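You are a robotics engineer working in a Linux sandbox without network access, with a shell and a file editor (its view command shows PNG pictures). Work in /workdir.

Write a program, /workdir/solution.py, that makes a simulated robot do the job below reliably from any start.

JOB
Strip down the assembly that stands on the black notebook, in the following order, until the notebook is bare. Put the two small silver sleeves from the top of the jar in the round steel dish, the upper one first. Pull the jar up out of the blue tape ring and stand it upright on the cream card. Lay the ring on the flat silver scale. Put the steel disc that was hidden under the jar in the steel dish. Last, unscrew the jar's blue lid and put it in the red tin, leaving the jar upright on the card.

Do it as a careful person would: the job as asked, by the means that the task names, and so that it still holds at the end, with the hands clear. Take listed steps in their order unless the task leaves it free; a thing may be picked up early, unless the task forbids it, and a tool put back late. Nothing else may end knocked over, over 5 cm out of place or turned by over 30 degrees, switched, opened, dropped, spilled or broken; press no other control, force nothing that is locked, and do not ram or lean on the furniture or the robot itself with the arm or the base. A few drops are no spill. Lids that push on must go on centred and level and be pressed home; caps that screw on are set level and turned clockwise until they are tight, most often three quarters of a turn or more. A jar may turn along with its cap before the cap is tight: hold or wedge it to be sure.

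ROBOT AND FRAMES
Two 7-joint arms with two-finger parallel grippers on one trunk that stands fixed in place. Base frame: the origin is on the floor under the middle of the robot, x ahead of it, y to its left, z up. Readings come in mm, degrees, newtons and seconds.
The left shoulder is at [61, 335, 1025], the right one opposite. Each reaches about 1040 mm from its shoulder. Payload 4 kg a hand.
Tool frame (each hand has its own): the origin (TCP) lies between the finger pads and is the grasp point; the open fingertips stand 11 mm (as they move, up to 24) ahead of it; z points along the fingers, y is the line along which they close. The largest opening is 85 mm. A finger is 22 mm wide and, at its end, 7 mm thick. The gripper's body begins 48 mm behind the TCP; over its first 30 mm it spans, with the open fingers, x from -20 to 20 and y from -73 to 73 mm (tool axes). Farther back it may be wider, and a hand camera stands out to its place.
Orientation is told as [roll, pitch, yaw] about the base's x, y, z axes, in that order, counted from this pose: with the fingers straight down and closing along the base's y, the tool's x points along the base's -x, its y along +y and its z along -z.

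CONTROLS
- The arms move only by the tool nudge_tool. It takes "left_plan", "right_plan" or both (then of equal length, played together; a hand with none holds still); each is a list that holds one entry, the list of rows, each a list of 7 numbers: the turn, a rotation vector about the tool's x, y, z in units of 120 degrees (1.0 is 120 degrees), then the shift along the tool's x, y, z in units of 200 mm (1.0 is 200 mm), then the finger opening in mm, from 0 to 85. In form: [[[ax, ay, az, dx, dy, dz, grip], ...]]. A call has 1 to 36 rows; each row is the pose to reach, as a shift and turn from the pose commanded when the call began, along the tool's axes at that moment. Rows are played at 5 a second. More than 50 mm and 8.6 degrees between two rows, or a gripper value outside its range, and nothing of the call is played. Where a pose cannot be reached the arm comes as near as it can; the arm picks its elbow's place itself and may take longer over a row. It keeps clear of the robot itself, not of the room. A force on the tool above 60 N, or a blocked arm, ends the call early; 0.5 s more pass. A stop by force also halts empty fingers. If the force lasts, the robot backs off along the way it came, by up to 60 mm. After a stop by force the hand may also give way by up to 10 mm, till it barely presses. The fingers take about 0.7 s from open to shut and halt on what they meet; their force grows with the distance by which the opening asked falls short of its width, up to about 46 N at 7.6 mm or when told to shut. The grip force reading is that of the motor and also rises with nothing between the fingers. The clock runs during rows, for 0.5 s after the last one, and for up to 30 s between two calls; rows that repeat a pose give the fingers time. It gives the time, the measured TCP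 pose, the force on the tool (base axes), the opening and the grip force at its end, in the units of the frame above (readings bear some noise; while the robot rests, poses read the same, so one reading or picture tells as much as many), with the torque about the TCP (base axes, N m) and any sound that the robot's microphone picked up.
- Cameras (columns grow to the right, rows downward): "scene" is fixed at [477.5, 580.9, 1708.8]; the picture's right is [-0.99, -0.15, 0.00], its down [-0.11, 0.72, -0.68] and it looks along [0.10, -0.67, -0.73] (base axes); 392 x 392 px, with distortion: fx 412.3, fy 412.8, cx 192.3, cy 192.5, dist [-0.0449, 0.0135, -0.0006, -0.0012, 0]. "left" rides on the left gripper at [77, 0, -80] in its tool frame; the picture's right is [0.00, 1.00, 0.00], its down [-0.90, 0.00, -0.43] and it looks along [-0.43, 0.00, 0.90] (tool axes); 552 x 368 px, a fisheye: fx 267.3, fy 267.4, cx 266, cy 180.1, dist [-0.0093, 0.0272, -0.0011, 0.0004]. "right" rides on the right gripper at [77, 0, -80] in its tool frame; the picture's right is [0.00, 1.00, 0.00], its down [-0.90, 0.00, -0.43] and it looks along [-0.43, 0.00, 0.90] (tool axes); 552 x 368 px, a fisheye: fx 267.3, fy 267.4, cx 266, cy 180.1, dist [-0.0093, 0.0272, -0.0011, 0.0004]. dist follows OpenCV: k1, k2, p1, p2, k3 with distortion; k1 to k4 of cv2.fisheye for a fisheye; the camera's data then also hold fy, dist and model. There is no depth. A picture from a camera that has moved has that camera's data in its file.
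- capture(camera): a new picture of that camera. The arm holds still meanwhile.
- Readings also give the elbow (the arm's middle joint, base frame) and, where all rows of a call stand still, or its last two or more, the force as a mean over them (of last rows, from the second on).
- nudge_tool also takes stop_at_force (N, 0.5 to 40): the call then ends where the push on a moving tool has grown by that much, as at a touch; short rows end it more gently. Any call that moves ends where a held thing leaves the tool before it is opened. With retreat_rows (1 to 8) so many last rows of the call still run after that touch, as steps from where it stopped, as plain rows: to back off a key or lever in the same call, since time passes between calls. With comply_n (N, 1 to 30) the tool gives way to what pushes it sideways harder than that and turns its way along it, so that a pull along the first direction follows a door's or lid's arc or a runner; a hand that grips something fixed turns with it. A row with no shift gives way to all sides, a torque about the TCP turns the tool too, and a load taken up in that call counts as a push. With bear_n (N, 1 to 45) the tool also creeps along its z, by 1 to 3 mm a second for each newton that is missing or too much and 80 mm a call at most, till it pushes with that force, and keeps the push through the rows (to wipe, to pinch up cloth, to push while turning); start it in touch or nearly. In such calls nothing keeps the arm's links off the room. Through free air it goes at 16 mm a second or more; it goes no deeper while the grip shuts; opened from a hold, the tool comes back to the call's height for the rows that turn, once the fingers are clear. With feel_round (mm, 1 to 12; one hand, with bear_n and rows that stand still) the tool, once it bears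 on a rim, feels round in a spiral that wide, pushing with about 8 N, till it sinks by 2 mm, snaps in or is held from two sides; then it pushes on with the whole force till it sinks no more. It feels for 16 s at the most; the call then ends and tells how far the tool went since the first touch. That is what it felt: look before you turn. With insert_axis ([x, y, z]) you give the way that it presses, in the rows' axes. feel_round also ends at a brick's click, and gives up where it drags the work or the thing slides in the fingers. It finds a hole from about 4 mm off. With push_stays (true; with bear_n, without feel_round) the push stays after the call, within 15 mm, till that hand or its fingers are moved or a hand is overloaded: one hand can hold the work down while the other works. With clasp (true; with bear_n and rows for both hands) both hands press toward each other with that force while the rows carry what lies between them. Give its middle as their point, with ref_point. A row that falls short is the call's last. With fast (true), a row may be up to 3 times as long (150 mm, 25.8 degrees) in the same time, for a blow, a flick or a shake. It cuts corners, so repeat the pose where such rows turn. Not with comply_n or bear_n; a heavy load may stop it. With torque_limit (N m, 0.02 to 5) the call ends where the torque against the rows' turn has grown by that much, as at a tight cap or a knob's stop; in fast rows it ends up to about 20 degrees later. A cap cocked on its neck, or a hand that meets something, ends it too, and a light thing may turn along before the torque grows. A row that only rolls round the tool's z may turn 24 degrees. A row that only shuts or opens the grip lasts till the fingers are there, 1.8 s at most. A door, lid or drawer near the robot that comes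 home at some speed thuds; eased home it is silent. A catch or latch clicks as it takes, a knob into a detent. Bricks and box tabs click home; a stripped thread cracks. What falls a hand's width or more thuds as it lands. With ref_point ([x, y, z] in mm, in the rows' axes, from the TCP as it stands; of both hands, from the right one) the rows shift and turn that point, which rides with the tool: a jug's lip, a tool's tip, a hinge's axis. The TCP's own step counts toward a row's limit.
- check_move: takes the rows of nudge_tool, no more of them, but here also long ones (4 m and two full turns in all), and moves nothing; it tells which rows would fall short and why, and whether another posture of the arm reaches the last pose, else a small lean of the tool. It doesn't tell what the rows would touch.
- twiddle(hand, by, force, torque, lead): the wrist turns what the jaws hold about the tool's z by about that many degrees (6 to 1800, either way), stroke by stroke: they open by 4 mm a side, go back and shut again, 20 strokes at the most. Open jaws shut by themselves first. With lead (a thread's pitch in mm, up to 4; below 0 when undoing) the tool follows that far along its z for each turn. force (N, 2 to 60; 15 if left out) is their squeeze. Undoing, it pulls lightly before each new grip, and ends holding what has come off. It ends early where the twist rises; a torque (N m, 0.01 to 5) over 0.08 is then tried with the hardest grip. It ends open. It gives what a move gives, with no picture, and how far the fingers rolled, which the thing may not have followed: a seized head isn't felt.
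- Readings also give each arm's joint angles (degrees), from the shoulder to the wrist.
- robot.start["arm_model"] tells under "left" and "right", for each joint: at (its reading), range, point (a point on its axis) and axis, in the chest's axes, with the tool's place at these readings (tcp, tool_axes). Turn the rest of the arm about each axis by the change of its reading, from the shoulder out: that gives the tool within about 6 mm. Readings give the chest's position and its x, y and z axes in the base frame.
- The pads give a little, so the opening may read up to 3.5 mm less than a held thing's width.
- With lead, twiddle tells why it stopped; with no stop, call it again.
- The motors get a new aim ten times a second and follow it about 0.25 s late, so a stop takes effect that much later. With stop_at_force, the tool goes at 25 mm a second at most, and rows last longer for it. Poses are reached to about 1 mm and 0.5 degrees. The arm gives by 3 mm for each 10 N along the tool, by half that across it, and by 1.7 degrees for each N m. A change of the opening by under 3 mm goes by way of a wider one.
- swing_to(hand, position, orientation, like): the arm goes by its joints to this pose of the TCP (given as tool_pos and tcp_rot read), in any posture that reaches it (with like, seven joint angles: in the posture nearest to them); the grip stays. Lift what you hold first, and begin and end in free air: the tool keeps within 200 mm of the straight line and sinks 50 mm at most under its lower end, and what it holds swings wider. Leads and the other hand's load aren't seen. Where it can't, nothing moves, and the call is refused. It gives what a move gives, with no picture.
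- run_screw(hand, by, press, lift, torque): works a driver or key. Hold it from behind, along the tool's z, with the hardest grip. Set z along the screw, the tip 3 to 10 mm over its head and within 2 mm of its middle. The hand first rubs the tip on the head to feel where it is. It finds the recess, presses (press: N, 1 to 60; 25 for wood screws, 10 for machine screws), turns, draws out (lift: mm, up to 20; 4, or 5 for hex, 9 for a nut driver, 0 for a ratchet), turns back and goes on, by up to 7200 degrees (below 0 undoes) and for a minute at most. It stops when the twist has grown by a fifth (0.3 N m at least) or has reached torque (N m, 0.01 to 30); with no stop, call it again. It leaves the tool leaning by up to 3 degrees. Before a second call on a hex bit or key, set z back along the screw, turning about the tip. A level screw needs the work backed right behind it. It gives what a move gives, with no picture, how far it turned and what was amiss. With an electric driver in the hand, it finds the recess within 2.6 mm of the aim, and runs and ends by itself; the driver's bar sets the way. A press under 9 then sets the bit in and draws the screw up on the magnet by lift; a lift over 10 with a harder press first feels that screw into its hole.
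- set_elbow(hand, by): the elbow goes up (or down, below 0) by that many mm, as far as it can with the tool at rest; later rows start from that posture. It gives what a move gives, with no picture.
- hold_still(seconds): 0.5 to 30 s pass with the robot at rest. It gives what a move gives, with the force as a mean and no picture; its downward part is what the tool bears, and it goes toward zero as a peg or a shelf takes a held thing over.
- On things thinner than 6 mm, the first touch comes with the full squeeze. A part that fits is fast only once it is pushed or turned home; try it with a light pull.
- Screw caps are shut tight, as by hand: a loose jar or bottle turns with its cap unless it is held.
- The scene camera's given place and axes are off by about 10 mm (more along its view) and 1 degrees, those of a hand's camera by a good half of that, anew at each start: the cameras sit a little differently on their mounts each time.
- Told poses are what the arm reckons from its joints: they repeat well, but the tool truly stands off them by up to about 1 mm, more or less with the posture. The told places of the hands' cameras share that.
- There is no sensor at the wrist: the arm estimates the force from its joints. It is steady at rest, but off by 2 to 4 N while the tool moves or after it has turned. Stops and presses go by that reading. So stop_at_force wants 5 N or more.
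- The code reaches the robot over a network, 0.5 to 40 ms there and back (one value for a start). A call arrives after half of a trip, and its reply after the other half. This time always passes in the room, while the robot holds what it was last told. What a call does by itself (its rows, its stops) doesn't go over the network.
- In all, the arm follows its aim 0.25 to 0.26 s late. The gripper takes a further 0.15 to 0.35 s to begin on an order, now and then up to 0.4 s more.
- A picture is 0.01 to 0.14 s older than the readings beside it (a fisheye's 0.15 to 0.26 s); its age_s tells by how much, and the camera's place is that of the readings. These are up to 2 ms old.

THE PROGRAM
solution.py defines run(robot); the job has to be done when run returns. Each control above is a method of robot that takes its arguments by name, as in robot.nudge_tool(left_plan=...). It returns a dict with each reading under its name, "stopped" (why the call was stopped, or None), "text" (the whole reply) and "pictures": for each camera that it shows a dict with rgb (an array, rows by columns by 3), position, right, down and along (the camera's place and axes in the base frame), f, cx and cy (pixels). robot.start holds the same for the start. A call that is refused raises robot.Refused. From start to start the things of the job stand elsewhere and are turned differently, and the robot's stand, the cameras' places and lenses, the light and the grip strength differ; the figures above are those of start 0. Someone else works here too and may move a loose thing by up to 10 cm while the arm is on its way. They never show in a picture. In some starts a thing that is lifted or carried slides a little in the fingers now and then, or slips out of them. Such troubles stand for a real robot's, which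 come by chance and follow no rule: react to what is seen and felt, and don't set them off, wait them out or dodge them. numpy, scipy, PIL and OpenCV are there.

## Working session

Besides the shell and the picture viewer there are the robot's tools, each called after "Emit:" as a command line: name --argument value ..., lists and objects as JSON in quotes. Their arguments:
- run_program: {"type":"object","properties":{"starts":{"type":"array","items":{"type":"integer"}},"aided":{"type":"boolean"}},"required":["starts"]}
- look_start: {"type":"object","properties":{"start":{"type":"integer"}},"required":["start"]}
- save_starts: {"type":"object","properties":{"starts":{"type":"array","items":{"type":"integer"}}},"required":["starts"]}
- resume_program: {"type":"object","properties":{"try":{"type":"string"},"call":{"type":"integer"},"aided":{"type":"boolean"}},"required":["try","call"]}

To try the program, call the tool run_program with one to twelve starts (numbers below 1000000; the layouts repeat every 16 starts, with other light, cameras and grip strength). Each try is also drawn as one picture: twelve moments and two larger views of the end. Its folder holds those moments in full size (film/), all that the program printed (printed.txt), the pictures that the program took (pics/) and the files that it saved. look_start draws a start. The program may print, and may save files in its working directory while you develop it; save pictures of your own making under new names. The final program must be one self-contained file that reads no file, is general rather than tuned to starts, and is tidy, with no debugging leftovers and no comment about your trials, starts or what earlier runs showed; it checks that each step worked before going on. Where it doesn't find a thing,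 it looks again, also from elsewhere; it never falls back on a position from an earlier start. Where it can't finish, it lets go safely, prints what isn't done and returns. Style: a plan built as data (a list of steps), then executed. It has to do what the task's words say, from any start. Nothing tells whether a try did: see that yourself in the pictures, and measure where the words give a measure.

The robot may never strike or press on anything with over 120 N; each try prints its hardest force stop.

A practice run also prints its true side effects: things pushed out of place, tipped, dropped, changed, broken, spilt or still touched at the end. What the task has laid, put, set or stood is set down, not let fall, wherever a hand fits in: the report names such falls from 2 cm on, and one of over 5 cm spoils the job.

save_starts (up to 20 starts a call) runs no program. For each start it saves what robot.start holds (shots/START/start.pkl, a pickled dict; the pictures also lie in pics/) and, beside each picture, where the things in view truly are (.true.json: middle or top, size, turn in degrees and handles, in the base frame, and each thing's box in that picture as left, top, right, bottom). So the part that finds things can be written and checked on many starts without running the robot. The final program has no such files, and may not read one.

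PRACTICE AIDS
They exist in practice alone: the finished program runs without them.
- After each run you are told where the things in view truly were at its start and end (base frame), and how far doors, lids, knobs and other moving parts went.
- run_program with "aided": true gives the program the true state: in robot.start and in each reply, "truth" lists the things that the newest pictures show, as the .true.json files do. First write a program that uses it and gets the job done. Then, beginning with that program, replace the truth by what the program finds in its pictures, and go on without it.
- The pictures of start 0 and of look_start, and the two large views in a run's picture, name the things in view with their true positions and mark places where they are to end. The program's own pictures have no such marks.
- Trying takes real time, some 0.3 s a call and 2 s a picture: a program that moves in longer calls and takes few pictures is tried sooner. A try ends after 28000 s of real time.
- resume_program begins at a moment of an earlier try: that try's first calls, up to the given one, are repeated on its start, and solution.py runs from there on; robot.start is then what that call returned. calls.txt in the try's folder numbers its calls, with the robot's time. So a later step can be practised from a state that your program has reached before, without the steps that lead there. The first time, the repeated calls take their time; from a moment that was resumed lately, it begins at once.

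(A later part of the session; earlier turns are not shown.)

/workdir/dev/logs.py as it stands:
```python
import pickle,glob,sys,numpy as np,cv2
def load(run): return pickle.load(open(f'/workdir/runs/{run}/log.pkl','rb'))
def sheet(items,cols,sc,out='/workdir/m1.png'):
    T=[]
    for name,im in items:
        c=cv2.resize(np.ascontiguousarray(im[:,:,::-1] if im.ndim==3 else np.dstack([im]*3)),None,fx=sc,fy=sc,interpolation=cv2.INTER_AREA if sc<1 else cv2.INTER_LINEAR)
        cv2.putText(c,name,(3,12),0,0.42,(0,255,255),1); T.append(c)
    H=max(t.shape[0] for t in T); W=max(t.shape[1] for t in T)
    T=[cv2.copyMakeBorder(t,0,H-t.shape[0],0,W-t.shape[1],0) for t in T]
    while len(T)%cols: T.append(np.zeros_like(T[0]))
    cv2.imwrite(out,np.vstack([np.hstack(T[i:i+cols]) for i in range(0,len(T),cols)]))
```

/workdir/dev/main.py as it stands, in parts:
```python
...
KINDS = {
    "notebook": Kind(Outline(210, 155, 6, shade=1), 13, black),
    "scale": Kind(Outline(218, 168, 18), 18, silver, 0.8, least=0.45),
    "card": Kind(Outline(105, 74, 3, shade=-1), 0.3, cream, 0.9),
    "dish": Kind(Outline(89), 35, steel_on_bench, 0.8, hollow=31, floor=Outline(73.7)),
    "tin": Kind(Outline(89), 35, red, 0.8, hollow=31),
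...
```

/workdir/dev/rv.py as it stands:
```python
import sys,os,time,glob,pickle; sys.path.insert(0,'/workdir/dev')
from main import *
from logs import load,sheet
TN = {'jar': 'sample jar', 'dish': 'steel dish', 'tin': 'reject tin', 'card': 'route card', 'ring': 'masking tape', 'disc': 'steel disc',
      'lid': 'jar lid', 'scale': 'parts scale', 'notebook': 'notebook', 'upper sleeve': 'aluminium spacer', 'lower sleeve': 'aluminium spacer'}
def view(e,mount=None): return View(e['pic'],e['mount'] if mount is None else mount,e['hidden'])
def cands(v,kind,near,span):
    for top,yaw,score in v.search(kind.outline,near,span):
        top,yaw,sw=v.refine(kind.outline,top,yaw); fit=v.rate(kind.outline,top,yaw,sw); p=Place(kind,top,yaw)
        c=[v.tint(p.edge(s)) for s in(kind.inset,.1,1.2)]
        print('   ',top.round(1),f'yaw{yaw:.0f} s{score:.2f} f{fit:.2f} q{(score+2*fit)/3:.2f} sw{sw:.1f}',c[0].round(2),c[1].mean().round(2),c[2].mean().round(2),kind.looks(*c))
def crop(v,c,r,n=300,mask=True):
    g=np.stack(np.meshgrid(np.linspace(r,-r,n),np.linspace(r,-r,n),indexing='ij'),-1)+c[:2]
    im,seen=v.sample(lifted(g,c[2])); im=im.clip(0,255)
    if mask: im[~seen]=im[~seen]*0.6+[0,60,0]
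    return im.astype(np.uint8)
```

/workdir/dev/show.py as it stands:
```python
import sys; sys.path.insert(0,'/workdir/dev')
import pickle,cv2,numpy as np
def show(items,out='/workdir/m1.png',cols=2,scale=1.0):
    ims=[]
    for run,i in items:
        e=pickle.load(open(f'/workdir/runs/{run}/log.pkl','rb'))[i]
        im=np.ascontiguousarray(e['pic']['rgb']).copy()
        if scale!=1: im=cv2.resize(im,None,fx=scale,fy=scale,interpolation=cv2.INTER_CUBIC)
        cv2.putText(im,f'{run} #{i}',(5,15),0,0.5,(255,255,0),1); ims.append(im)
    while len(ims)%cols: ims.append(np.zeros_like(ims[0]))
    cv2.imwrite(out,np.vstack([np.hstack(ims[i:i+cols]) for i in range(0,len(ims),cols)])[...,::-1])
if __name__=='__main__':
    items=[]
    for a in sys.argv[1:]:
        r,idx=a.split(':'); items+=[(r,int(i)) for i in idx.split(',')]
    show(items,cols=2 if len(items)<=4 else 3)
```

Emit:
run_program --starts '[119,120,121,122,123,124,125,126,127,128,129,134]' --aided true

```text
start 119: the program ran to its end; ended at 416 s after 241 calls; force stops 0; side effects: none; picture: runs/022_start119/film.png
truly, at the start (base frame, mm): aluminium spacer middle [651.0, 150.0, 1046.0], turned -90.0 degrees; steel dish middle [696.0, 390.0, 918.0], turned -137.0 degrees; aluminium spacer middle [651.0, 150.0, 1026.0], turned -90.0 degrees; sample jar middle [651.0, 150.0, 969.0], turned -90.0 degrees; route card middle [612.0, -7.0, 900.0], turned -58.0 degrees; masking tape middle [651.0, 150.0, 925.0], turned -90.0 degrees; parts scale pan top [669.0, -210.0, 918.0], turned -90.0 degrees; steel disc middle [651.0, 150.0, 919.0], turned -90.0 degrees; reject tin middle [823.0, 49.0, 918.0], turned -90.0 degrees; jar lid middle [651.0, 150.0, 1009.0], turned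 -90.0 degrees; parts scale tare button middle [565.0, -265.0, 919.0], slid to -0.0 (shut 0.0, open 2.0); parts scale middle [651.0, -210.0, 909.0], turned -90.0 degrees; notebook middle [651.0, 150.0, 906.0], turned -90.0 degrees
truly, at the end (base frame, mm): aluminium spacer middle [672.0, 375.0, 914.0], turned -71.0 degrees; steel dish middle [694.0, 389.0, 918.0], turned -137.0 degrees; aluminium spacer middle [670.0, 399.0, 914.0], turned -32.0 degrees; sample jar middle [613.0, -6.0, 944.0], turned -99.0 degrees; route card middle [612.0, -7.0, 900.0], turned -58.0 degrees; masking tape middle [664.0, -208.0, 930.0], turned -123.0 degrees; parts scale pan top [669.0, -210.0, 918.0], turned -90.0 degrees; steel disc middle [705.0, 390.0, 910.0], turned -66.0 degrees; reject tin middle [822.0, 49.0, 918.0], turned -90.0 degrees; parts scale tare button middle [565.0, -265.0, 919.0], slid to -0.0 (shut 0.0, open 2.0); parts scale middle [651.0, -210.0, 909.0], turned -90.0 degrees; notebook middle [651.0, 150.0, 906.0], turned -90.0 degrees; orange switch cable middle [963.0, -454.0, 1069.0]; vee block middle [771.0, 650.0, 914.0], turned -90.0 degrees; start button middle [845.0, -662.0, 962.0], slid to -0.0 (shut 0.0, open 4.0); focus button middle [845.0, -720.0, 962.0], slid to -0.0 (shut 0.0, open 4.0)
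truly, parts that move: parts scale tare button slides from 0 (shut) to 2 (open) mm: -0 at the start, -0 to -0 on the way, -0 at the end; start button slides from 0 (shut) to 4 (open) mm: -0 at the start, -0 to -0 on the way, -0 at the end; focus button slides from 0 (shut) to 4 (open) mm: -0 at the start, -0 to -0 on the way, -0 at the end
The job is done.

start 120: the program ran to its end; ended at 402 s after 236 calls; force stops 0; side effects: none; picture: runs/022_start120/film.png
truly, at the start (base frame, mm): aluminium spacer middle [604.0, 100.0, 1046.0], turned -90.0 degrees; steel dish middle [781.0, 427.0, 918.0], turned 28.0 degrees; aluminium spacer middle [604.0, 100.0, 1026.0], turned -90.0 degrees; sample jar middle [604.0, 100.0, 969.0], turned -90.0 degrees; route card middle [564.0, -68.0, 900.0], turned 34.0 degrees; masking tape middle [604.0, 100.0, 925.0], turned -90.0 degrees; parts scale pan top [622.0, -260.0, 918.0], turned -90.0 degrees; steel disc middle [604.0, 100.0, 919.0], turned -90.0 degrees; reject tin middle [731.0, -48.0, 918.0], turned -164.0 degrees; jar lid middle [604.0, 100.0, 1009.0], turned -90.0 degrees; parts scale tare button middle [518.0, -315.0, 919.0], slid to -0.0 (shut 0.0, open 2.0); parts scale middle [604.0, -260.0, 909.0], turned -90.0 degrees; notebook middle [604.0, 100.0, 906.0], turned -90.0 degrees
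truly, at the end (base frame, mm): aluminium spacer middle [760.0, 409.0, 914.0], turned -57.0 degrees; steel dish middle [778.0, 427.0, 918.0], turned 28.0 degrees; aluminium spacer middle [753.0, 431.0, 914.0], turned -19.0 degrees; sample jar middle [563.0, -66.0, 944.0], turned -95.0 degrees; route card middle [564.0, -68.0, 900.0], turned 34.0 degrees; masking tape middle [618.0, -259.0, 930.0], turned -125.0 degrees; parts scale pan top [622.0, -260.0, 918.0], turned -90.0 degrees; steel disc middle [790.0, 431.0, 910.0], turned -49.0 degrees; reject tin middle [731.0, -49.0, 918.0], turned -164.0 degrees; parts scale tare button middle [518.0, -315.0, 919.0], slid to -0.0 (shut 0.0, open 2.0); parts scale middle [604.0, -260.0, 909.0], turned -90.0 degrees; vee block middle [724.0, 600.0, 914.0], turned -90.0 degrees; orange switch cable middle [913.0, -504.0, 1069.0]; notebook middle [604.0, 100.0, 906.0], turned -90.0 degrees; sample stand middle [834.0, 600.0, 912.0], turned -90.0 degrees; aluminium tag middle [709.0, 700.0, 901.0], turned -93.0 degrees
truly, parts that move: parts scale tare button slides from 0 (shut) to 2 (open) mm: -0 at the start, -0 to -0 on the way, -0 at the end; start button slides from 0 (shut) to 4 (open) mm: -0 at the start, -0 to -0 on the way, -0 at the end
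The job is done.

start 121: the program ran to its end; ended at 409 s after 244 calls; force stops 0; side effects: none; picture: runs/022_start121/film.png
truly, at the start (base frame, mm): aluminium spacer middle [709.0, 50.0, 1046.0], turned -90.0 degrees; steel dish middle [588.0, 226.0, 918.0], turned 43.0 degrees; aluminium spacer middle [709.0, 50.0, 1026.0], turned -90.0 degrees; sample jar middle [709.0, 50.0, 969.0], turned -90.0 degrees; route card middle [546.0, -167.0, 900.0], turned -88.0 degrees; masking tape middle [709.0, 50.0, 925.0], turned -90.0 degrees; parts scale pan top [727.0, -310.0, 918.0], turned -90.0 degrees; steel disc middle [709.0, 50.0, 919.0], turned -90.0 degrees; reject tin middle [726.0, -136.0, 918.0], turned 54.0 degrees; jar lid middle [709.0, 50.0, 1009.0], turned -90.0 degrees; parts scale tare button middle [623.0, -365.0, 919.0], slid to -0.0 (shut 0.0, open 2.0)
truly, at the end (base frame, mm): aluminium spacer middle [562.0, 219.0, 914.0], turned -63.0 degrees; steel dish middle [587.0, 226.0, 918.0], turned 43.0 degrees; aluminium spacer middle [567.0, 243.0, 914.0], turned -49.0 degrees; sample jar middle [546.0, -168.0, 944.0], turned -102.0 degrees; route card middle [546.0, -167.0, 900.0], turned -88.0 degrees; masking tape middle [749.0, -308.0, 930.0], turned -124.0 degrees; parts scale pan top [727.0, -310.0, 918.0], turned -90.0 degrees; steel disc middle [599.0, 224.0, 910.0], turned -78.0 degrees; reject tin middle [725.0, -136.0, 918.0], turned 53.0 degrees; parts scale tare button middle [623.0, -365.0, 919.0], slid to -0.0 (shut 0.0, open 2.0); parts scale middle [709.0, -310.0, 909.0], turned -90.0 degrees; orange switch cable middle [913.0, -554.0, 1069.0]; vee block middle [829.0, 550.0, 914.0], turned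 -90.0 degrees; jar lid middle [725.0, -137.0, 911.0], turned -135.0 degrees; aluminium tag middle [814.0, 650.0, 901.0], turned -93.0 degrees; notebook middle [709.0, 50.0, 906.0], turned -90.0 degrees
truly, parts that move: parts scale tare button slides from 0 (shut) to 2 (open) mm: -0 at the start, -0 to -0 on the way, -0 at the end
The job is done.

start 122: the program ran to its end; ended at 447 s after 265 calls; force stops 0; side effects: none; picture: runs/022_start122/film.png
truly, at the start (base frame, mm): aluminium spacer middle [608.0, 100.0, 1046.0], turned -90.0 degrees; steel dish middle [625.0, 460.0, 918.0], turned 51.0 degrees; aluminium spacer middle [608.0, 100.0, 1026.0], turned -90.0 degrees; sample jar middle [608.0, 100.0, 969.0], turned -90.0 degrees; route card middle [578.0, -71.0, 900.0], turned 46.0 degrees; masking tape middle [608.0, 100.0, 925.0], turned -90.0 degrees; parts scale pan top [626.0, -260.0, 918.0], turned -90.0 degrees; steel disc middle [608.0, 100.0, 919.0], turned -90.0 degrees; reject tin middle [801.0, -63.0, 918.0], turned 16.0 degrees; jar lid middle [608.0, 100.0, 1009.0], turned -90.0 degrees; parts scale tare button middle [522.0, -315.0, 919.0], slid to -0.0 (shut 0.0, open 2.0); notebook middle [608.0, 100.0, 906.0], turned -90.0 degrees; parts scale middle [608.0, -260.0, 909.0], turned -90.0 degrees
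truly, at the end (base frame, mm): aluminium spacer middle [604.0, 443.0, 914.0], turned -56.0 degrees; steel dish middle [624.0, 459.0, 918.0], turned 51.0 degrees; aluminium spacer middle [600.0, 468.0, 914.0], turned -28.0 degrees; sample jar middle [576.0, -68.0, 944.0], turned -94.0 degrees; route card middle [578.0, -71.0, 900.0], turned 46.0 degrees; masking tape middle [622.0, -259.0, 930.0], turned -116.0 degrees; parts scale pan top [626.0, -260.0, 918.0], turned -90.0 degrees; steel disc middle [636.0, 462.0, 910.0], turned -43.0 degrees; reject tin middle [800.0, -64.0, 918.0], turned 16.0 degrees; parts scale tare button middle [522.0, -315.0, 919.0], slid to -0.0 (shut 0.0, open 2.0); parts scale middle [608.0, -260.0, 909.0], turned -90.0 degrees; vee block middle [728.0, 600.0, 914.0], turned -90.0 degrees; orange switch cable middle [913.0, -504.0, 1069.0]; notebook middle [608.0, 100.0, 906.0], turned -90.0 degrees; sample stand middle [838.0, 600.0, 912.0], turned -90.0 degrees; aluminium tag middle [713.0, 700.0, 901.0], turned -93.0 degrees
truly, parts that move: parts scale tare button slides from 0 (shut) to 2 (open) mm: -0 at the start, -0 to -0 on the way, -0 at the end; start button slides from 0 (shut) to 4 (open) mm: -0 at the start, -0 to -0 on the way, -0 at the end
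While trying to lay the ring on the scale: the ring slipped out of the fingers
While trying to put the disc in the dish: the disc slipped out of the fingers
The job is done.

start 123: the program ran to its end; ended at 419 s after 241 calls; force stops 0; side effects: none; picture: runs/022_start123/film.png
truly, at the start (base frame, mm): aluminium spacer middle [672.0, 150.0, 1046.0], turned -90.0 degrees; steel dish middle [851.0, 203.0, 918.0], turned -113.0 degrees; aluminium spacer middle [672.0, 150.0, 1026.0], turned -90.0 degrees; sample jar middle [672.0, 150.0, 969.0], turned -90.0 degrees; route card middle [608.0, -16.0, 900.0], turned -165.0 degrees; masking tape middle [672.0, 150.0, 925.0], turned -90.0 degrees; parts scale pan top [690.0, -210.0, 918.0], turned -90.0 degrees; steel disc middle [672.0, 150.0, 919.0], turned -90.0 degrees; reject tin middle [842.0, 42.0, 918.0], turned 12.0 degrees; jar lid middle [672.0, 150.0, 1009.0], turned -90.0 degrees; parts scale tare button middle [586.0, -265.0, 919.0], slid to -0.0 (shut 0.0, open 2.0); notebook middle [672.0, 150.0, 906.0], turned -90.0 degrees; parts scale middle [672.0, -210.0, 909.0], turned -90.0 degrees
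truly, at the end (base frame, mm): aluminium spacer middle [830.0, 221.0, 914.0], turned -81.0 degrees; steel dish middle [848.0, 203.0, 918.0], turned -114.0 degrees; aluminium spacer middle [823.0, 197.0, 914.0], turned -116.0 degrees; sample jar middle [608.0, -16.0, 944.0], turned -99.0 degrees; route card middle [608.0, -16.0, 900.0], turned -165.0 degrees; masking tape middle [686.0, -209.0, 930.0], turned -122.0 degrees; parts scale pan top [690.0, -210.0, 918.0], turned -90.0 degrees; steel disc middle [859.0, 199.0, 910.0], turned -90.0 degrees; reject tin middle [842.0, 41.0, 918.0], turned 12.0 degrees; parts scale tare button middle [586.0, -265.0, 919.0], slid to -0.0 (shut 0.0, open 2.0); parts scale middle [672.0, -210.0, 909.0], turned -90.0 degrees; notebook middle [672.0, 150.0, 906.0], turned -90.0 degrees; orange switch cable middle [963.0, -454.0, 1069.0]; vee block middle [792.0, 650.0, 914.0], turned -90.0 degrees; start button middle [845.0, -662.0, 962.0], slid to -0.0 (shut 0.0, open 4.0); focus button middle [845.0, -720.0, 962.0], slid to -0.0 (shut 0.0, open 4.0)
truly, parts that move: parts scale tare button slides from 0 (shut) to 2 (open) mm: -0 at the start, -0 to -0 on the way, -0 at the end; start button slides from 0 (shut) to 4 (open) mm: -0 at the start, -0 to -0 on the way, -0 at the end; focus button slides from 0 (shut) to 4 (open) mm: -0 at the start, -0 to -0 on the way, -0 at the end
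The job is done.

start 124: the program ran to its end; ended at 458 s after 260 calls; force stops 0; side effects: none; picture: runs/022_start124/film.png
truly, at the start (base frame, mm): aluminium spacer middle [611.0, 100.0, 1046.0], turned -90.0 degrees; steel dish middle [614.0, 406.0, 918.0], turned -73.0 degrees; aluminium spacer middle [611.0, 100.0, 1026.0], turned -90.0 degrees; sample jar middle [611.0, 100.0, 969.0], turned -90.0 degrees; route card middle [764.0, -55.0, 900.0], turned 172.0 degrees; masking tape middle [611.0, 100.0, 925.0], turned -90.0 degrees; parts scale pan top [629.0, -260.0, 918.0], turned -90.0 degrees; steel disc middle [611.0, 100.0, 919.0], turned -90.0 degrees; reject tin middle [799.0, -222.0, 918.0], turned 79.0 degrees; jar lid middle [611.0, 100.0, 1009.0], turned -90.0 degrees; parts scale tare button middle [525.0, -315.0, 919.0], slid to -0.0 (shut 0.0, open 2.0); notebook middle [611.0, 100.0, 906.0], turned -90.0 degrees; parts scale middle [611.0, -260.0, 909.0], turned -90.0 degrees
truly, at the end (base frame, mm): aluminium spacer middle [589.0, 391.0, 914.0], turned -65.0 degrees; steel dish middle [611.0, 405.0, 918.0], turned -73.0 degrees; aluminium spacer middle [587.0, 416.0, 914.0], turned -33.0 degrees; sample jar middle [763.0, -55.0, 944.0], turned -106.0 degrees; route card middle [764.0, -55.0, 900.0], turned 173.0 degrees; masking tape middle [625.0, -258.0, 930.0], turned -126.0 degrees; parts scale pan top [629.0, -260.0, 918.0], turned -90.0 degrees; steel disc middle [623.0, 407.0, 910.0], turned -61.0 degrees; reject tin middle [798.0, -222.0, 918.0], turned 79.0 degrees; parts scale tare button middle [525.0, -315.0, 919.0], slid to -0.0 (shut 0.0, open 2.0); parts scale middle [611.0, -260.0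, 909.0], turned -90.0 degrees; vee block middle [731.0, 600.0, 914.0], turned -90.0 degrees; orange switch cable middle [913.0, -504.0, 1069.0]; jar lid middle [798.0, -222.0, 911.0], turned -154.0 degrees; notebook middle [611.0, 100.0, 906.0], turned -90.0 degrees; sample stand middle [841.0, 600.0, 912.0], turned -90.0 degrees
truly, parts that move: parts scale tare button slides from 0 (shut) to 2 (open) mm: -0 at the start, -0 to -0 on the way, -0 at the end; start button slides from 0 (shut) to 4 (open) mm: -0 at the start, -0 to -0 on the way, -0 at the end
The job is done.

start 125: the program ran to its end; ended at 417 s after 246 calls; force stops 0; side effects: none; picture: runs/022_start125/film.png
truly, at the start (base frame, mm): aluminium spacer middle [657.0, 50.0, 1046.0], turned -90.0 degrees; steel dish middle [712.0, 191.0, 918.0], turned -92.0 degrees; aluminium spacer middle [657.0, 50.0, 1026.0], turned -90.0 degrees; sample jar middle [657.0, 50.0, 969.0], turned -90.0 degrees; route card middle [492.0, -90.0, 900.0], turned 2.0 degrees; masking tape middle [657.0, 50.0, 925.0], turned -90.0 degrees; parts scale pan top [675.0, -310.0, 918.0], turned -90.0 degrees; steel disc middle [657.0, 50.0, 919.0], turned -90.0 degrees; reject tin middle [685.0, -154.0, 918.0], turned -1.0 degrees; jar lid middle [657.0, 50.0, 1009.0], turned -90.0 degrees; notebook middle [657.0, 50.0, 906.0], turned -90.0 degrees; parts scale tare button middle [571.0, -365.0, 919.0], slid to -0.0 (shut 0.0, open 2.0)
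truly, at the end (base frame, mm): aluminium spacer middle [693.0, 212.0, 914.0], turned -83.0 degrees; steel dish middle [709.0, 192.0, 918.0], turned -93.0 degrees; aluminium spacer middle [683.0, 189.0, 914.0], turned -122.0 degrees; sample jar middle [492.0, -90.0, 944.0], turned -94.0 degrees; route card middle [492.0, -90.0, 900.0], turned 2.0 degrees; masking tape middle [673.0, -309.0, 930.0], turned -123.0 degrees; parts scale pan top [675.0, -310.0, 918.0], turned -90.0 degrees; steel disc middle [720.0, 188.0, 910.0], turned -106.0 degrees; reject tin middle [684.0, -155.0, 918.0], turned -2.0 degrees; parts scale tare button middle [571.0, -365.0, 919.0], slid to -0.0 (shut 0.0, open 2.0); parts scale middle [657.0, -310.0, 909.0], turned -90.0 degrees; orange switch cable middle [863.0, -554.0, 1069.0]; vee block middle [777.0, 550.0, 914.0], turned -90.0 degrees; jar lid middle [684.0, -155.0, 911.0], turned -129.0 degrees; marked pin middle [961.0, -375.0, 935.0], turned 149.0 degrees; marked pin middle [961.0, -366.0, 935.0], turned -2.0 degrees
truly, parts that move: parts scale tare button slides from 0 (shut) to 2 (open) mm: -0 at the start, -0 to -0 on the way, -0 at the end; start button slides from 0 (shut) to 4 (open) mm: -0 at the start, -0 to -0 on the way, -0 at the end
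While trying to put the disc in the dish: the left hand closed to 0 mm, not 44 mm
The job is done.

start 126: the program ran to its end; ended at 399 s after 237 calls; force stops 0; side effects: none; picture: runs/022_start126/film.png
truly, at the start (base frame, mm): aluminium spacer middle [609.0, 100.0, 1046.0], turned -90.0 degrees; steel dish middle [567.0, 351.0, 918.0], turned 40.0 degrees; aluminium spacer middle [609.0, 100.0, 1026.0], turned -90.0 degrees; sample jar middle [609.0, 100.0, 969.0], turned -90.0 degrees; route card middle [538.0, -70.0, 900.0], turned -100.0 degrees; masking tape middle [609.0, 100.0, 925.0], turned -90.0 degrees; parts scale pan top [627.0, -260.0, 918.0], turned -90.0 degrees; steel disc middle [609.0, 100.0, 919.0], turned -90.0 degrees; reject tin middle [801.0, -267.0, 918.0], turned 116.0 degrees; jar lid middle [609.0, 100.0, 1009.0], turned -90.0 degrees; parts scale tare button middle [523.0, -315.0, 919.0], slid to -0.0 (shut 0.0, open 2.0); parts scale middle [609.0, -260.0, 909.0], turned -90.0 degrees; notebook middle [609.0, 100.0, 906.0], turned -90.0 degrees
truly, at the end (base frame, mm): aluminium spacer middle [544.0, 338.0, 914.0], turned -73.0 degrees; steel dish middle [567.0, 351.0, 918.0], turned 40.0 degrees; aluminium spacer middle [544.0, 363.0, 914.0], turned -36.0 degrees; sample jar middle [539.0, -72.0, 944.0], turned -95.0 degrees; route card middle [538.0, -70.0, 900.0], turned -100.0 degrees; masking tape middle [623.0, -259.0, 930.0], turned -125.0 degrees; parts scale pan top [627.0, -260.0, 918.0], turned -90.0 degrees; steel disc middle [578.0, 351.0, 910.0], turned -60.0 degrees; reject tin middle [800.0, -266.0, 918.0], turned 116.0 degrees; parts scale tare button middle [523.0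, -315.0, 919.0], slid to -0.0 (shut 0.0, open 2.0); parts scale middle [609.0, -260.0, 909.0], turned -90.0 degrees; vee block middle [729.0, 600.0, 914.0], turned -90.0 degrees; jar lid middle [798.0, -269.0, 911.0], turned -151.0 degrees; orange switch cable middle [913.0, -504.0, 1069.0]; notebook middle [609.0, 100.0, 906.0], turned -90.0 degrees; sample stand middle [839.0, 600.0, 912.0], turned -90.0 degrees
truly, parts that move: parts scale tare button slides from 0 (shut) to 2 (open) mm: -0 at the start, -0 to -0 on the way, -0 at the end; start button slides from 0 (shut) to 4 (open) mm: -0 at the start, -0 to -0 on the way, -0 at the end
The job is done.

start 127: the program ran to its end; ended at 431 s after 252 calls; force stops 0; side effects: none; picture: runs/022_start127/film.png
truly, at the start (base frame, mm): aluminium spacer middle [606.0, 100.0, 1046.0], turned -90.0 degrees; steel dish middle [622.0, 272.0, 918.0], turned 137.0 degrees; aluminium spacer middle [606.0, 100.0, 1026.0], turned -90.0 degrees; sample jar middle [606.0, 100.0, 969.0], turned -90.0 degrees; route card middle [584.0, -66.0, 900.0], turned 81.0 degrees; masking tape middle [606.0, 100.0, 925.0], turned -90.0 degrees; parts scale pan top [624.0, -260.0, 918.0], turned -90.0 degrees; steel disc middle [606.0, 100.0, 919.0], turned -90.0 degrees; reject tin middle [802.0, 33.0, 918.0], turned -130.0 degrees; jar lid middle [606.0, 100.0, 1009.0], turned -90.0 degrees; parts scale tare button middle [520.0, -315.0, 919.0], slid to -0.0 (shut 0.0, open 2.0); parts scale middle [606.0, -260.0, 909.0], turned -90.0 degrees; notebook middle [606.0, 100.0, 906.0], turned -90.0 degrees
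truly, at the end (base frame, mm): aluminium spacer middle [595.0, 263.0, 914.0], turned -80.0 degrees; steel dish middle [620.0, 271.0, 918.0], turned 137.0 degrees; aluminium spacer middle [599.0, 287.0, 914.0], turned -45.0 degrees; sample jar middle [582.0, -67.0, 944.0], turned -102.0 degrees; route card middle [584.0, -66.0, 900.0], turned 81.0 degrees; masking tape middle [617.0, -259.0, 930.0], turned -114.0 degrees; parts scale pan top [624.0, -260.0, 918.0], turned -90.0 degrees; steel disc middle [631.0, 269.0, 910.0], turned -70.0 degrees; reject tin middle [802.0, 32.0, 918.0], turned -130.0 degrees; parts scale tare button middle [520.0, -315.0, 919.0], slid to -0.0 (shut 0.0, open 2.0); parts scale middle [606.0, -260.0, 909.0], turned -90.0 degrees; vee block middle [726.0, 600.0, 914.0], turned -90.0 degrees; orange switch cable middle [913.0, -504.0, 1069.0]; notebook middle [606.0, 100.0, 906.0], turned -90.0 degrees; sample stand middle [836.0, 600.0, 912.0], turned -90.0 degrees; aluminium tag middle [711.0, 700.0, 901.0], turned -93.0 degrees
truly, parts that move: parts scale tare button slides from 0 (shut) to 2 (open) mm: -0 at the start, -0 to -0 on the way, -0 at the end; start button slides from 0 (shut) to 4 (open) mm: -0 at the start, -0 to -0 on the way, -0 at the end
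While trying to lay the ring on the scale: the ring slipped out of the fingers
The job is done.

start 128: the program ran to its end; ended at 410 s after 237 calls; force stops 0; side effects: none; picture: runs/022_start128/film.png
truly, at the start (base frame, mm): aluminium spacer middle [670.0, -6.0, 1046.0], turned -90.0 degrees; steel dish middle [661.0, 210.0, 918.0], turned 131.0 degrees; aluminium spacer middle [670.0, -6.0, 1026.0], turned -90.0 degrees; sample jar middle [670.0, -6.0, 969.0], turned -90.0 degrees; route card middle [526.0, -213.0, 900.0], turned 92.0 degrees; masking tape middle [670.0, -6.0, 925.0], turned -90.0 degrees; parts scale pan top [688.0, -366.0, 918.0], turned -90.0 degrees; steel disc middle [670.0, -6.0, 919.0], turned -90.0 degrees; reject tin middle [668.0, -197.0, 918.0], turned 101.0 degrees; parts scale tare button middle [584.0, -421.0, 919.0], slid to -0.0 (shut 0.0, open 2.0); jar lid middle [670.0, -6.0, 1009.0], turned -90.0 degrees; parts scale middle [670.0, -366.0, 909.0], turned -90.0 degrees; notebook middle [670.0, -6.0, 906.0], turned -90.0 degrees
truly, at the end (base frame, mm): aluminium spacer middle [634.0, 203.0, 914.0], turned -63.0 degrees; steel dish middle [659.0, 210.0, 918.0], turned 131.0 degrees; aluminium spacer middle [640.0, 227.0, 914.0], turned -50.0 degrees; sample jar middle [525.0, -213.0, 944.0], turned -105.0 degrees; route card middle [526.0, -213.0, 900.0], turned 92.0 degrees; masking tape middle [684.0, -364.0, 930.0], turned -125.0 degrees; parts scale pan top [688.0, -366.0, 918.0], turned -90.0 degrees; steel disc middle [671.0, 207.0, 910.0], turned -74.0 degrees; reject tin middle [667.0, -197.0, 918.0], turned 101.0 degrees; parts scale tare button middle [584.0, -421.0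, 919.0], slid to -0.0 (shut 0.0, open 2.0); parts scale middle [670.0, -366.0, 909.0], turned -90.0 degrees; jar lid middle [667.0, -198.0, 911.0], turned -138.0 degrees; vee block middle [790.0, 494.0, 914.0], turned -90.0 degrees; orange switch cable middle [913.0, -554.0, 1069.0]; aluminium tag middle [775.0, 594.0, 901.0], turned -93.0 degrees; sample stand middle [900.0, 494.0, 912.0], turned -90.0 degrees
truly, parts that move: parts scale tare button slides from 0 (shut) to 2 (open) mm: -0 at the start, -0 to -0 on the way, -0 at the end
The job is done.

start 129: the program ran to its end; ended at 399 s after 236 calls; force stops 0; side effects: none; picture: runs/022_start129/film.png
truly, at the start (base frame, mm): aluminium spacer middle [627.0, 100.0, 1046.0], turned -90.0 degrees; steel dish middle [765.0, 391.0, 918.0], turned -66.0 degrees; aluminium spacer middle [627.0, 100.0, 1026.0], turned -90.0 degrees; sample jar middle [627.0, 100.0, 969.0], turned -90.0 degrees; route card middle [612.0, -61.0, 900.0], turned 180.0 degrees; masking tape middle [627.0, 100.0, 925.0], turned -90.0 degrees; parts scale pan top [645.0, -260.0, 918.0], turned -90.0 degrees; steel disc middle [627.0, 100.0, 919.0], turned -90.0 degrees; reject tin middle [808.0, -138.0, 918.0], turned 7.0 degrees; jar lid middle [627.0, 100.0, 1009.0], turned -90.0 degrees; parts scale tare button middle [541.0, -315.0, 919.0], slid to -0.0 (shut 0.0, open 2.0); notebook middle [627.0, 100.0, 906.0], turned -90.0 degrees; parts scale middle [627.0, -260.0, 909.0], turned -90.0 degrees
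truly, at the end (base frame, mm): aluminium spacer middle [742.0, 372.0, 914.0], turned -59.0 degrees; steel dish middle [761.0, 389.0, 918.0], turned -66.0 degrees; aluminium spacer middle [736.0, 396.0, 914.0], turned -26.0 degrees; sample jar middle [613.0, -61.0, 944.0], turned -100.0 degrees; route card middle [612.0, -61.0, 900.0], turned -180.0 degrees; masking tape middle [642.0, -258.0, 930.0], turned -123.0 degrees; parts scale pan top [645.0, -260.0, 918.0], turned -90.0 degrees; steel disc middle [773.0, 392.0, 910.0], turned -49.0 degrees; reject tin middle [807.0, -138.0, 918.0], turned 7.0 degrees; parts scale tare button middle [541.0, -315.0, 919.0], slid to -0.0 (shut 0.0, open 2.0); parts scale middle [627.0, -260.0, 909.0], turned -90.0 degrees; orange switch cable middle [913.0, -504.0, 1069.0]; vee block middle [747.0, 600.0, 914.0], turned -90.0 degrees; notebook middle [627.0, 100.0, 906.0], turned -90.0 degrees; sample stand middle [857.0, 600.0, 912.0], turned -90.0 degrees; jar lid middle [806.0, -140.0, 911.0], turned -140.0 degrees
truly, parts that move: parts scale tare button slides from 0 (shut) to 2 (open) mm: -0 at the start, -0 to -0 on the way, -0 at the end; start button slides from 0 (shut) to 4 (open) mm: -0 at the start, -0 to -0 on the way, -0 at the end
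The job is done.

start 134: the program ran to its end; ended at 454 s after 268 calls; force stops 0; side effects: none; picture: runs/022_start134/film.png
truly, at the start (base frame, mm): aluminium spacer middle [670.0, -2.0, 1046.0], turned -90.0 degrees; steel dish middle [612.0, 338.0, 918.0], turned -79.0 degrees; aluminium spacer middle [670.0, -2.0, 1026.0], turned -90.0 degrees; sample jar middle [670.0, -2.0, 969.0], turned -90.0 degrees; route card middle [624.0, -187.0, 900.0], turned 167.0 degrees; masking tape middle [670.0, -2.0, 925.0], turned -90.0 degrees; parts scale pan top [688.0, -362.0, 918.0], turned -90.0 degrees; steel disc middle [670.0, -2.0, 919.0], turned -90.0 degrees; reject tin middle [793.0, -150.0, 918.0], turned -72.0 degrees; jar lid middle [670.0, -2.0, 1009.0], turned -90.0 degrees; notebook middle [670.0, -2.0, 906.0], turned -90.0 degrees
truly, at the end (base frame, mm): aluminium spacer middle [587.0, 326.0, 914.0], turned -60.0 degrees; steel dish middle [610.0, 339.0, 918.0], turned -78.0 degrees; aluminium spacer middle [586.0, 351.0, 914.0], turned -35.0 degrees; sample jar middle [623.0, -187.0, 944.0], turned -96.0 degrees; route card middle [624.0, -187.0, 900.0], turned 167.0 degrees; masking tape middle [687.0, -359.0, 930.0], turned -128.0 degrees; parts scale pan top [688.0, -362.0, 918.0], turned -90.0 degrees; steel disc middle [621.0, 340.0, 910.0], turned -55.0 degrees; reject tin middle [792.0, -150.0, 918.0], turned -71.0 degrees; parts scale tare button middle [584.0, -417.0, 919.0], slid to -0.0 (shut 0.0, open 2.0); parts scale middle [670.0, -362.0, 909.0], turned -90.0 degrees; vee block middle [790.0, 498.0, 914.0], turned -90.0 degrees; orange switch cable middle [913.0, -554.0, 1069.0]; aluminium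 tag middle [775.0, 598.0, 901.0], turned -93.0 degrees; aluminium tag middle [830.0, 598.0, 901.0], turned -89.0 degrees; jar lid middle [792.0, -150.0, 911.0], turned -130.0 degrees
truly, parts that move: parts scale tare button slides from 0 (shut) to 2 (open) mm: -0 at the start, -0 to -0 on the way, -0 at the end
While trying to lay the ring on the scale: the ring slipped out of the fingers
While trying to put the disc in the dish: the disc slipped out of the fingers
The job is done.
```

```bash
cd /workdir; python3 dev/su.py 022 | grep -v SWING | cut -c1-240
```

```text
== 022_start119 0.2 [6] 0.29 [6, 6] 0.2 [6] 0.11 [6, 6] | lower -0.1 -0.7 0.1 -0.5 0.7 | lid q0.94 [ 0.4 -0.4  0. ]
   low jar#28:0.59
== 022_start120 0.11 [6] 0.13 [6, 6] 0.2 [6] 0.17 [6, 6] | lower -0.6 -1.0 0.8 0.7 -0.1 | lid q0.94 [-0.4 -0.4  0. ]
== 022_start121 0.23 [6] 0.18 [6, 6] 0.1 [6] 0.2 [6, 6] | lower 0.1 -0.2 0.2 2.1 0.1 | lid q0.92 [ 0.  -0.7  0. ]
   big scale#32:[17.9, -0.6, 0.0] scale#33:[23.5, -0.4, 0.0]
    moved scale#32:18.3
    moved scale#33:5.6
    moved scale#34:23.7
    moved ring#35:21.9
== 022_start122 0.14 [6] 0.14 [6, 6] 0.1 [6] 0.11 [6, 6] | lower -0.9 0.0 0.6 0.3 0.1 | lid q0.90 [-0.6 -1.2  0. ]
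    250.0 TEXT 148 nudge_tool ['stopped in row 9 (right hand): the held thing left the tool; the commanded pose is now the measured one'] stopped in row 9 (right hand): the held thing left the tool; the commanded pose is now the measu
    251.2 #149 r n18 [ 556.9 -220.9 1007.6] h8 t20 o0 -> [655.7, -5.0, 981.1] F[-0.4, 0.1, -0.3] w0.0 q[34, 39, 9, 66, -7, 55, 2] SHORT stopped in row 9 (right hand): the held thing left the tool; the commanded pose is now the
    251.2 TROUBLE Trouble('the ring slipped out of the fingers')
    256.1 SEEK 32 ring 2.6s [([670, 43, 938], 0.91, False), ([670, 43, 938], 0.91, False), ([673, 24, 938], 0.65, False)] true [([670.0, 43.0, 925.0], 0)]
    304.5 TEXT 182 nudge_tool ['stopped in row 14 (left hand): the held thing left the tool; the commanded pose is now the measured one'] stopped in row 14 (left hand): the held thing left the tool; the commanded pose is now the measu
    305.7 #183 l n14 [580.8 451. 989.2] h11 t15 o0 -> [580.9, 437.2, 989.2] F[1.6, 2.1, -1.0] w0.0 q[3, 23, 22, 91, -13, 53, 13] SHORT stopped in row 14 (left hand): the held thing left the tool; the commanded pose is now the
    305.7 TROUBLE Trouble('the disc slipped out of the fingers')
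    309.8 SEEK 37 disc 2.4s [([605, 311, 912], 0.96, False), ([605, 311, 912], 0.96, False), ([605, 311, 912], 0.79, False)] true [([605.0, 312.0, 906.0], 0)]
    moved disc#38:74.2
== 022_start123 0.08 [6] 0.1 [6, 6] 0.14 [6] 0.09 [6, 6] | lower -0.3 -0.9 1.2 0.2 -0.1 | lid q0.96 [-0.3 -1.6  0. ]
== 022_start124 0.21 [6] 0.17 [6, 6] 0.15 [6] 0.12 [6, 6] | lower -0.5 -0.4 0.5 -0.2 0.2 | lid q0.87 [-0.6  0.6  0. ]
== 022_start125 0.1 [6] 0.08 [6, 6] 0.21 [6] 0.19 [6, 6] | lower -0.7 -0.8 -0.1 0.6 -0.1 | lid q0.92 [ 0.4 -0.2  0. ]
    276.6 TROUBLE Trouble('the left hand closed to 0 mm, not 44 mm')
    281.4 MOVED notebook [657. 50. 906.] [664. 61. 906.]
    281.4 SEEK 35 disc 2.4s [([704, 102, 925], 0.91, False), ([704, 102, 925], 0.91, False), ([720, 190, 916], 0.61, False)] true [([704.0, 102.0, 919.0], 0)]
== 022_start126 0.17 [6] 0.12 [6, 6] 0.17 [6] 0.12 [6, 6] | lower -0.3 -0.7 0.3 0.5 0.5 | lid q0.92 [-0.1 -1.   0. ]
== 022_start127 0.13 [6] 0.14 [6, 6] 0.16 [6] 0.18 [6, 6] | lower 0.0 -0.2 0.3 -3.0 0.4 | lid q0.91 [-0.1 -1.9  0. ]
   big ring#34:[0.5, -1.1, -14.0]
    249.8 TEXT 148 nudge_tool ['stopped in row 10 (right hand): the held thing left the tool; the commanded pose is now the measured one'] stopped in row 10 (right hand): the held thing left the tool; the commanded pose is now the mea
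    251.0 #149 r n20 [ 555.1 -221.7 1007.6] h8 t20 o0 -> [686.0, 12.6, 979.1] F[-0.1, 0.0, 0.0] w0.0 q[33, 45, 9, 55, -8, 60, 4] SHORT stopped in row 10 (right hand): the held thing left the tool; the commanded pose is now th
    251.0 TROUBLE Trouble('the ring slipped out of the fingers')
    256.1 SEEK 32 ring 3.0s [([672, 62, 938], 0.75, False), ([672, 62, 938], 0.75, False)] true [([671.0, 58.0, 931.0], 8)]
    262.9 SIGHT 33 ring NONE
    moved ring#36:7.1
== 022_start128 0.2 [6] 0.21 [6, 6] 0.24 [6] 0.18 [6, 6] | lower 1.8 0.6 0.3 1.4 -0.5 | lid q0.94 [-0.2  0.7  0. ]
== 022_start129 0.12 [6] 0.08 [6, 6] 0.06 [6] 0.15 [6, 6] | lower -0.2 0.0 -0.1 0.7 0.5 | lid q0.93 [-0.2  0.5  0. ]
== 022_start134 0.19 [6] 0.11 [6, 6] 0.25 [6] 0.19 [6, 6] | lower -0.3 -1.0 0.4 12.4 -0.0 | lid q0.90 [0.8 0.7 0. ]
   low ring#34:0.58
   big ring#34:[1.2, -0.9, 12.0]
    252.2 TEXT 148 nudge_tool ['stopped in row 7 (right hand): the held thing left the tool; the commanded pose is now the measured one'] stopped in row 7 (right hand): the held thing left the tool; the commanded pose is now the measu
    253.4 #149 r n17 [ 629. -309.6 1007.6] h-2 t20 o0 -> [727.6, -42.2, 978.5] F[1.4, -0.2, 0.7] w0.0 q[27, 48, 10, 50, -8, 64, 2] SHORT stopped in row 7 (right hand): the held thing left the tool; the commanded pose is now the
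    253.4 TROUBLE Trouble('the ring slipped out of the fingers')
    258.3 SEEK 32 ring 2.5s [([682, -17, 950], 0.94, False), ([682, -17, 950], 0.94, False)] true [([682.0, -13.0, 925.0], 0)]
    264.3 SIGHT 33 ring NONE
    311.6 TEXT 188 nudge_tool ['stopped in row 3 (left hand): the held thing left the tool; the commanded pose is now the measured one'] stopped in row 3 (left hand): the held thing left the tool; the commanded pose is now the measure
    312.9 #189 l n13 [583.5 299. 989.2] h46 t15 o0 -> [663.1, 3.9, 955.7] F[-1.3, 0.9, 0.0] w0.0 q[35, 52, 22, 43, -18, 80, 7] SHORT stopped in row 3 (left hand): the held thing left the tool; the commanded pose is now the
    312.9 TROUBLE Trouble('the disc slipped out of the fingers')
    317.8 SEEK 38 disc 2.3s [([673, -2, 925], 0.96, False), ([673, -2, 925], 0.96, False), ([584, 332, 936], 0.5, False)] true [([671.0, -3.0, 919.0], 0)]
```

```bash
cd /workdir && grep -h "SIGHT.*scale" runs/022_start121/trace.txt; grep -h "SIGHT.*scale" runs/02[02]*/trace.txt | grep -o "q[0-9.]*" | sort | tr '\n' ' '; python3 - <<'E'
import sys; sys.path.insert(0,'/workdir/dev')
from rv import *
L=load('022_start121')
for i in (32,33):
    v=view(L[i]); print(i); cands(v,KINDS['scale'],np.array([709,-310,918.]),12);  print(); cands(v,KINDS['scale'],np.array([709,-310,918.]),130)
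E
python3 dev/show.py 022_start121:32,33 022_start127:33 022_start134:33
```

```text
 251.8 SIGHT 32 scale [ 726.9 -310.6  918. ] q0.63 moved18.3 err[17.9 -0.6  0. ] 
 254.6 SIGHT 33 scale [ 732.5 -310.4  918. ] q0.70 moved5.6 err[23.5 -0.4  0. ] 
 270.6 SIGHT 34 scale [ 708.8 -310.9  918. ] q0.78 moved23.7 err[-0.2 -0.9  0. ] 
 273.3 SIGHT 35 scale [ 709.5 -310.7  918. ] q0.77 moved0.7 err[ 0.5 -0.7  0. ] 
q0.58 q0.60 q0.63 q0.63 q0.64 q0.64 q0.66 q0.66 q0.67 q0.68 q0.70 q0.70 q0.70 q0.71 q0.71 q0.72 q0.73 q0.74 q0.74 q0.74 q0.74 q0.74 q0.75 q0.75 q0.75 q0.75 q0.75 q0.76 q0.76 q0.77 q0.77 q0.77 q0.77 q0.78 q0.78 q0.78 q0.78 q0.78 q0.79 q0.80 q0.81 q0.81 q0.81 q0.82 q0.84 q0.84 32

    [ 708.5 -310.7  918. ] yaw0 s0.67 f0.73 q0.71 sw-0.1 [0.66 0.62 0.58] 0.0 0.8 True
    [ 752.5 -335.3  918. ] yaw90 s0.47 f0.36 q0.39 sw-0.2 [0.73 0.72 0.7 ] 0.67 0.85 True
    [ 581.1 -180.8  918. ] yaw22 s0.41 f0.23 q0.29 sw-0.1 [0.96 0.96 0.98] 0.0 0.73 True
    [ 835.7 -327.4  918. ] yaw126 s0.39 f0.22 q0.28 sw-0.1 [0.62 0.6  0.56] 0.62 0.9 True
    [ 756.2 -284.1  918. ] yaw87 s0.38 f0.38 q0.38 sw0.2 [0.64 0.63 0.63] 0.52 0.78 True
33

    [ 732.5 -310.4  918. ] yaw0 s0.72 f0.69 q0.70 sw-0.3 [0.59 0.58 0.57] 0.0 0.84 True
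    [ 757.  -281.7  918. ] yaw90 s0.44 f0.39 q0.41 sw0.2 [0.66 0.64 0.64] 0.52 0.8 True
    [ 732.3 -351.7  918. ] yaw0 s0.42 f0.28 q0.33 sw0.0 [0.57 0.56 0.54] 0.0 0.87 True
    [ 732. -181.  918.] yaw0 s0.42 f0.28 q0.32 sw-0.1 [0.81 0.8  0.8 ] 0.36 0.8 True
    [ 582. -186.  918.] yaw27 s0.41 f0.33 q0.36 sw-0.1 [0.96 0.96 0.97] 0.0 0.72 True
```

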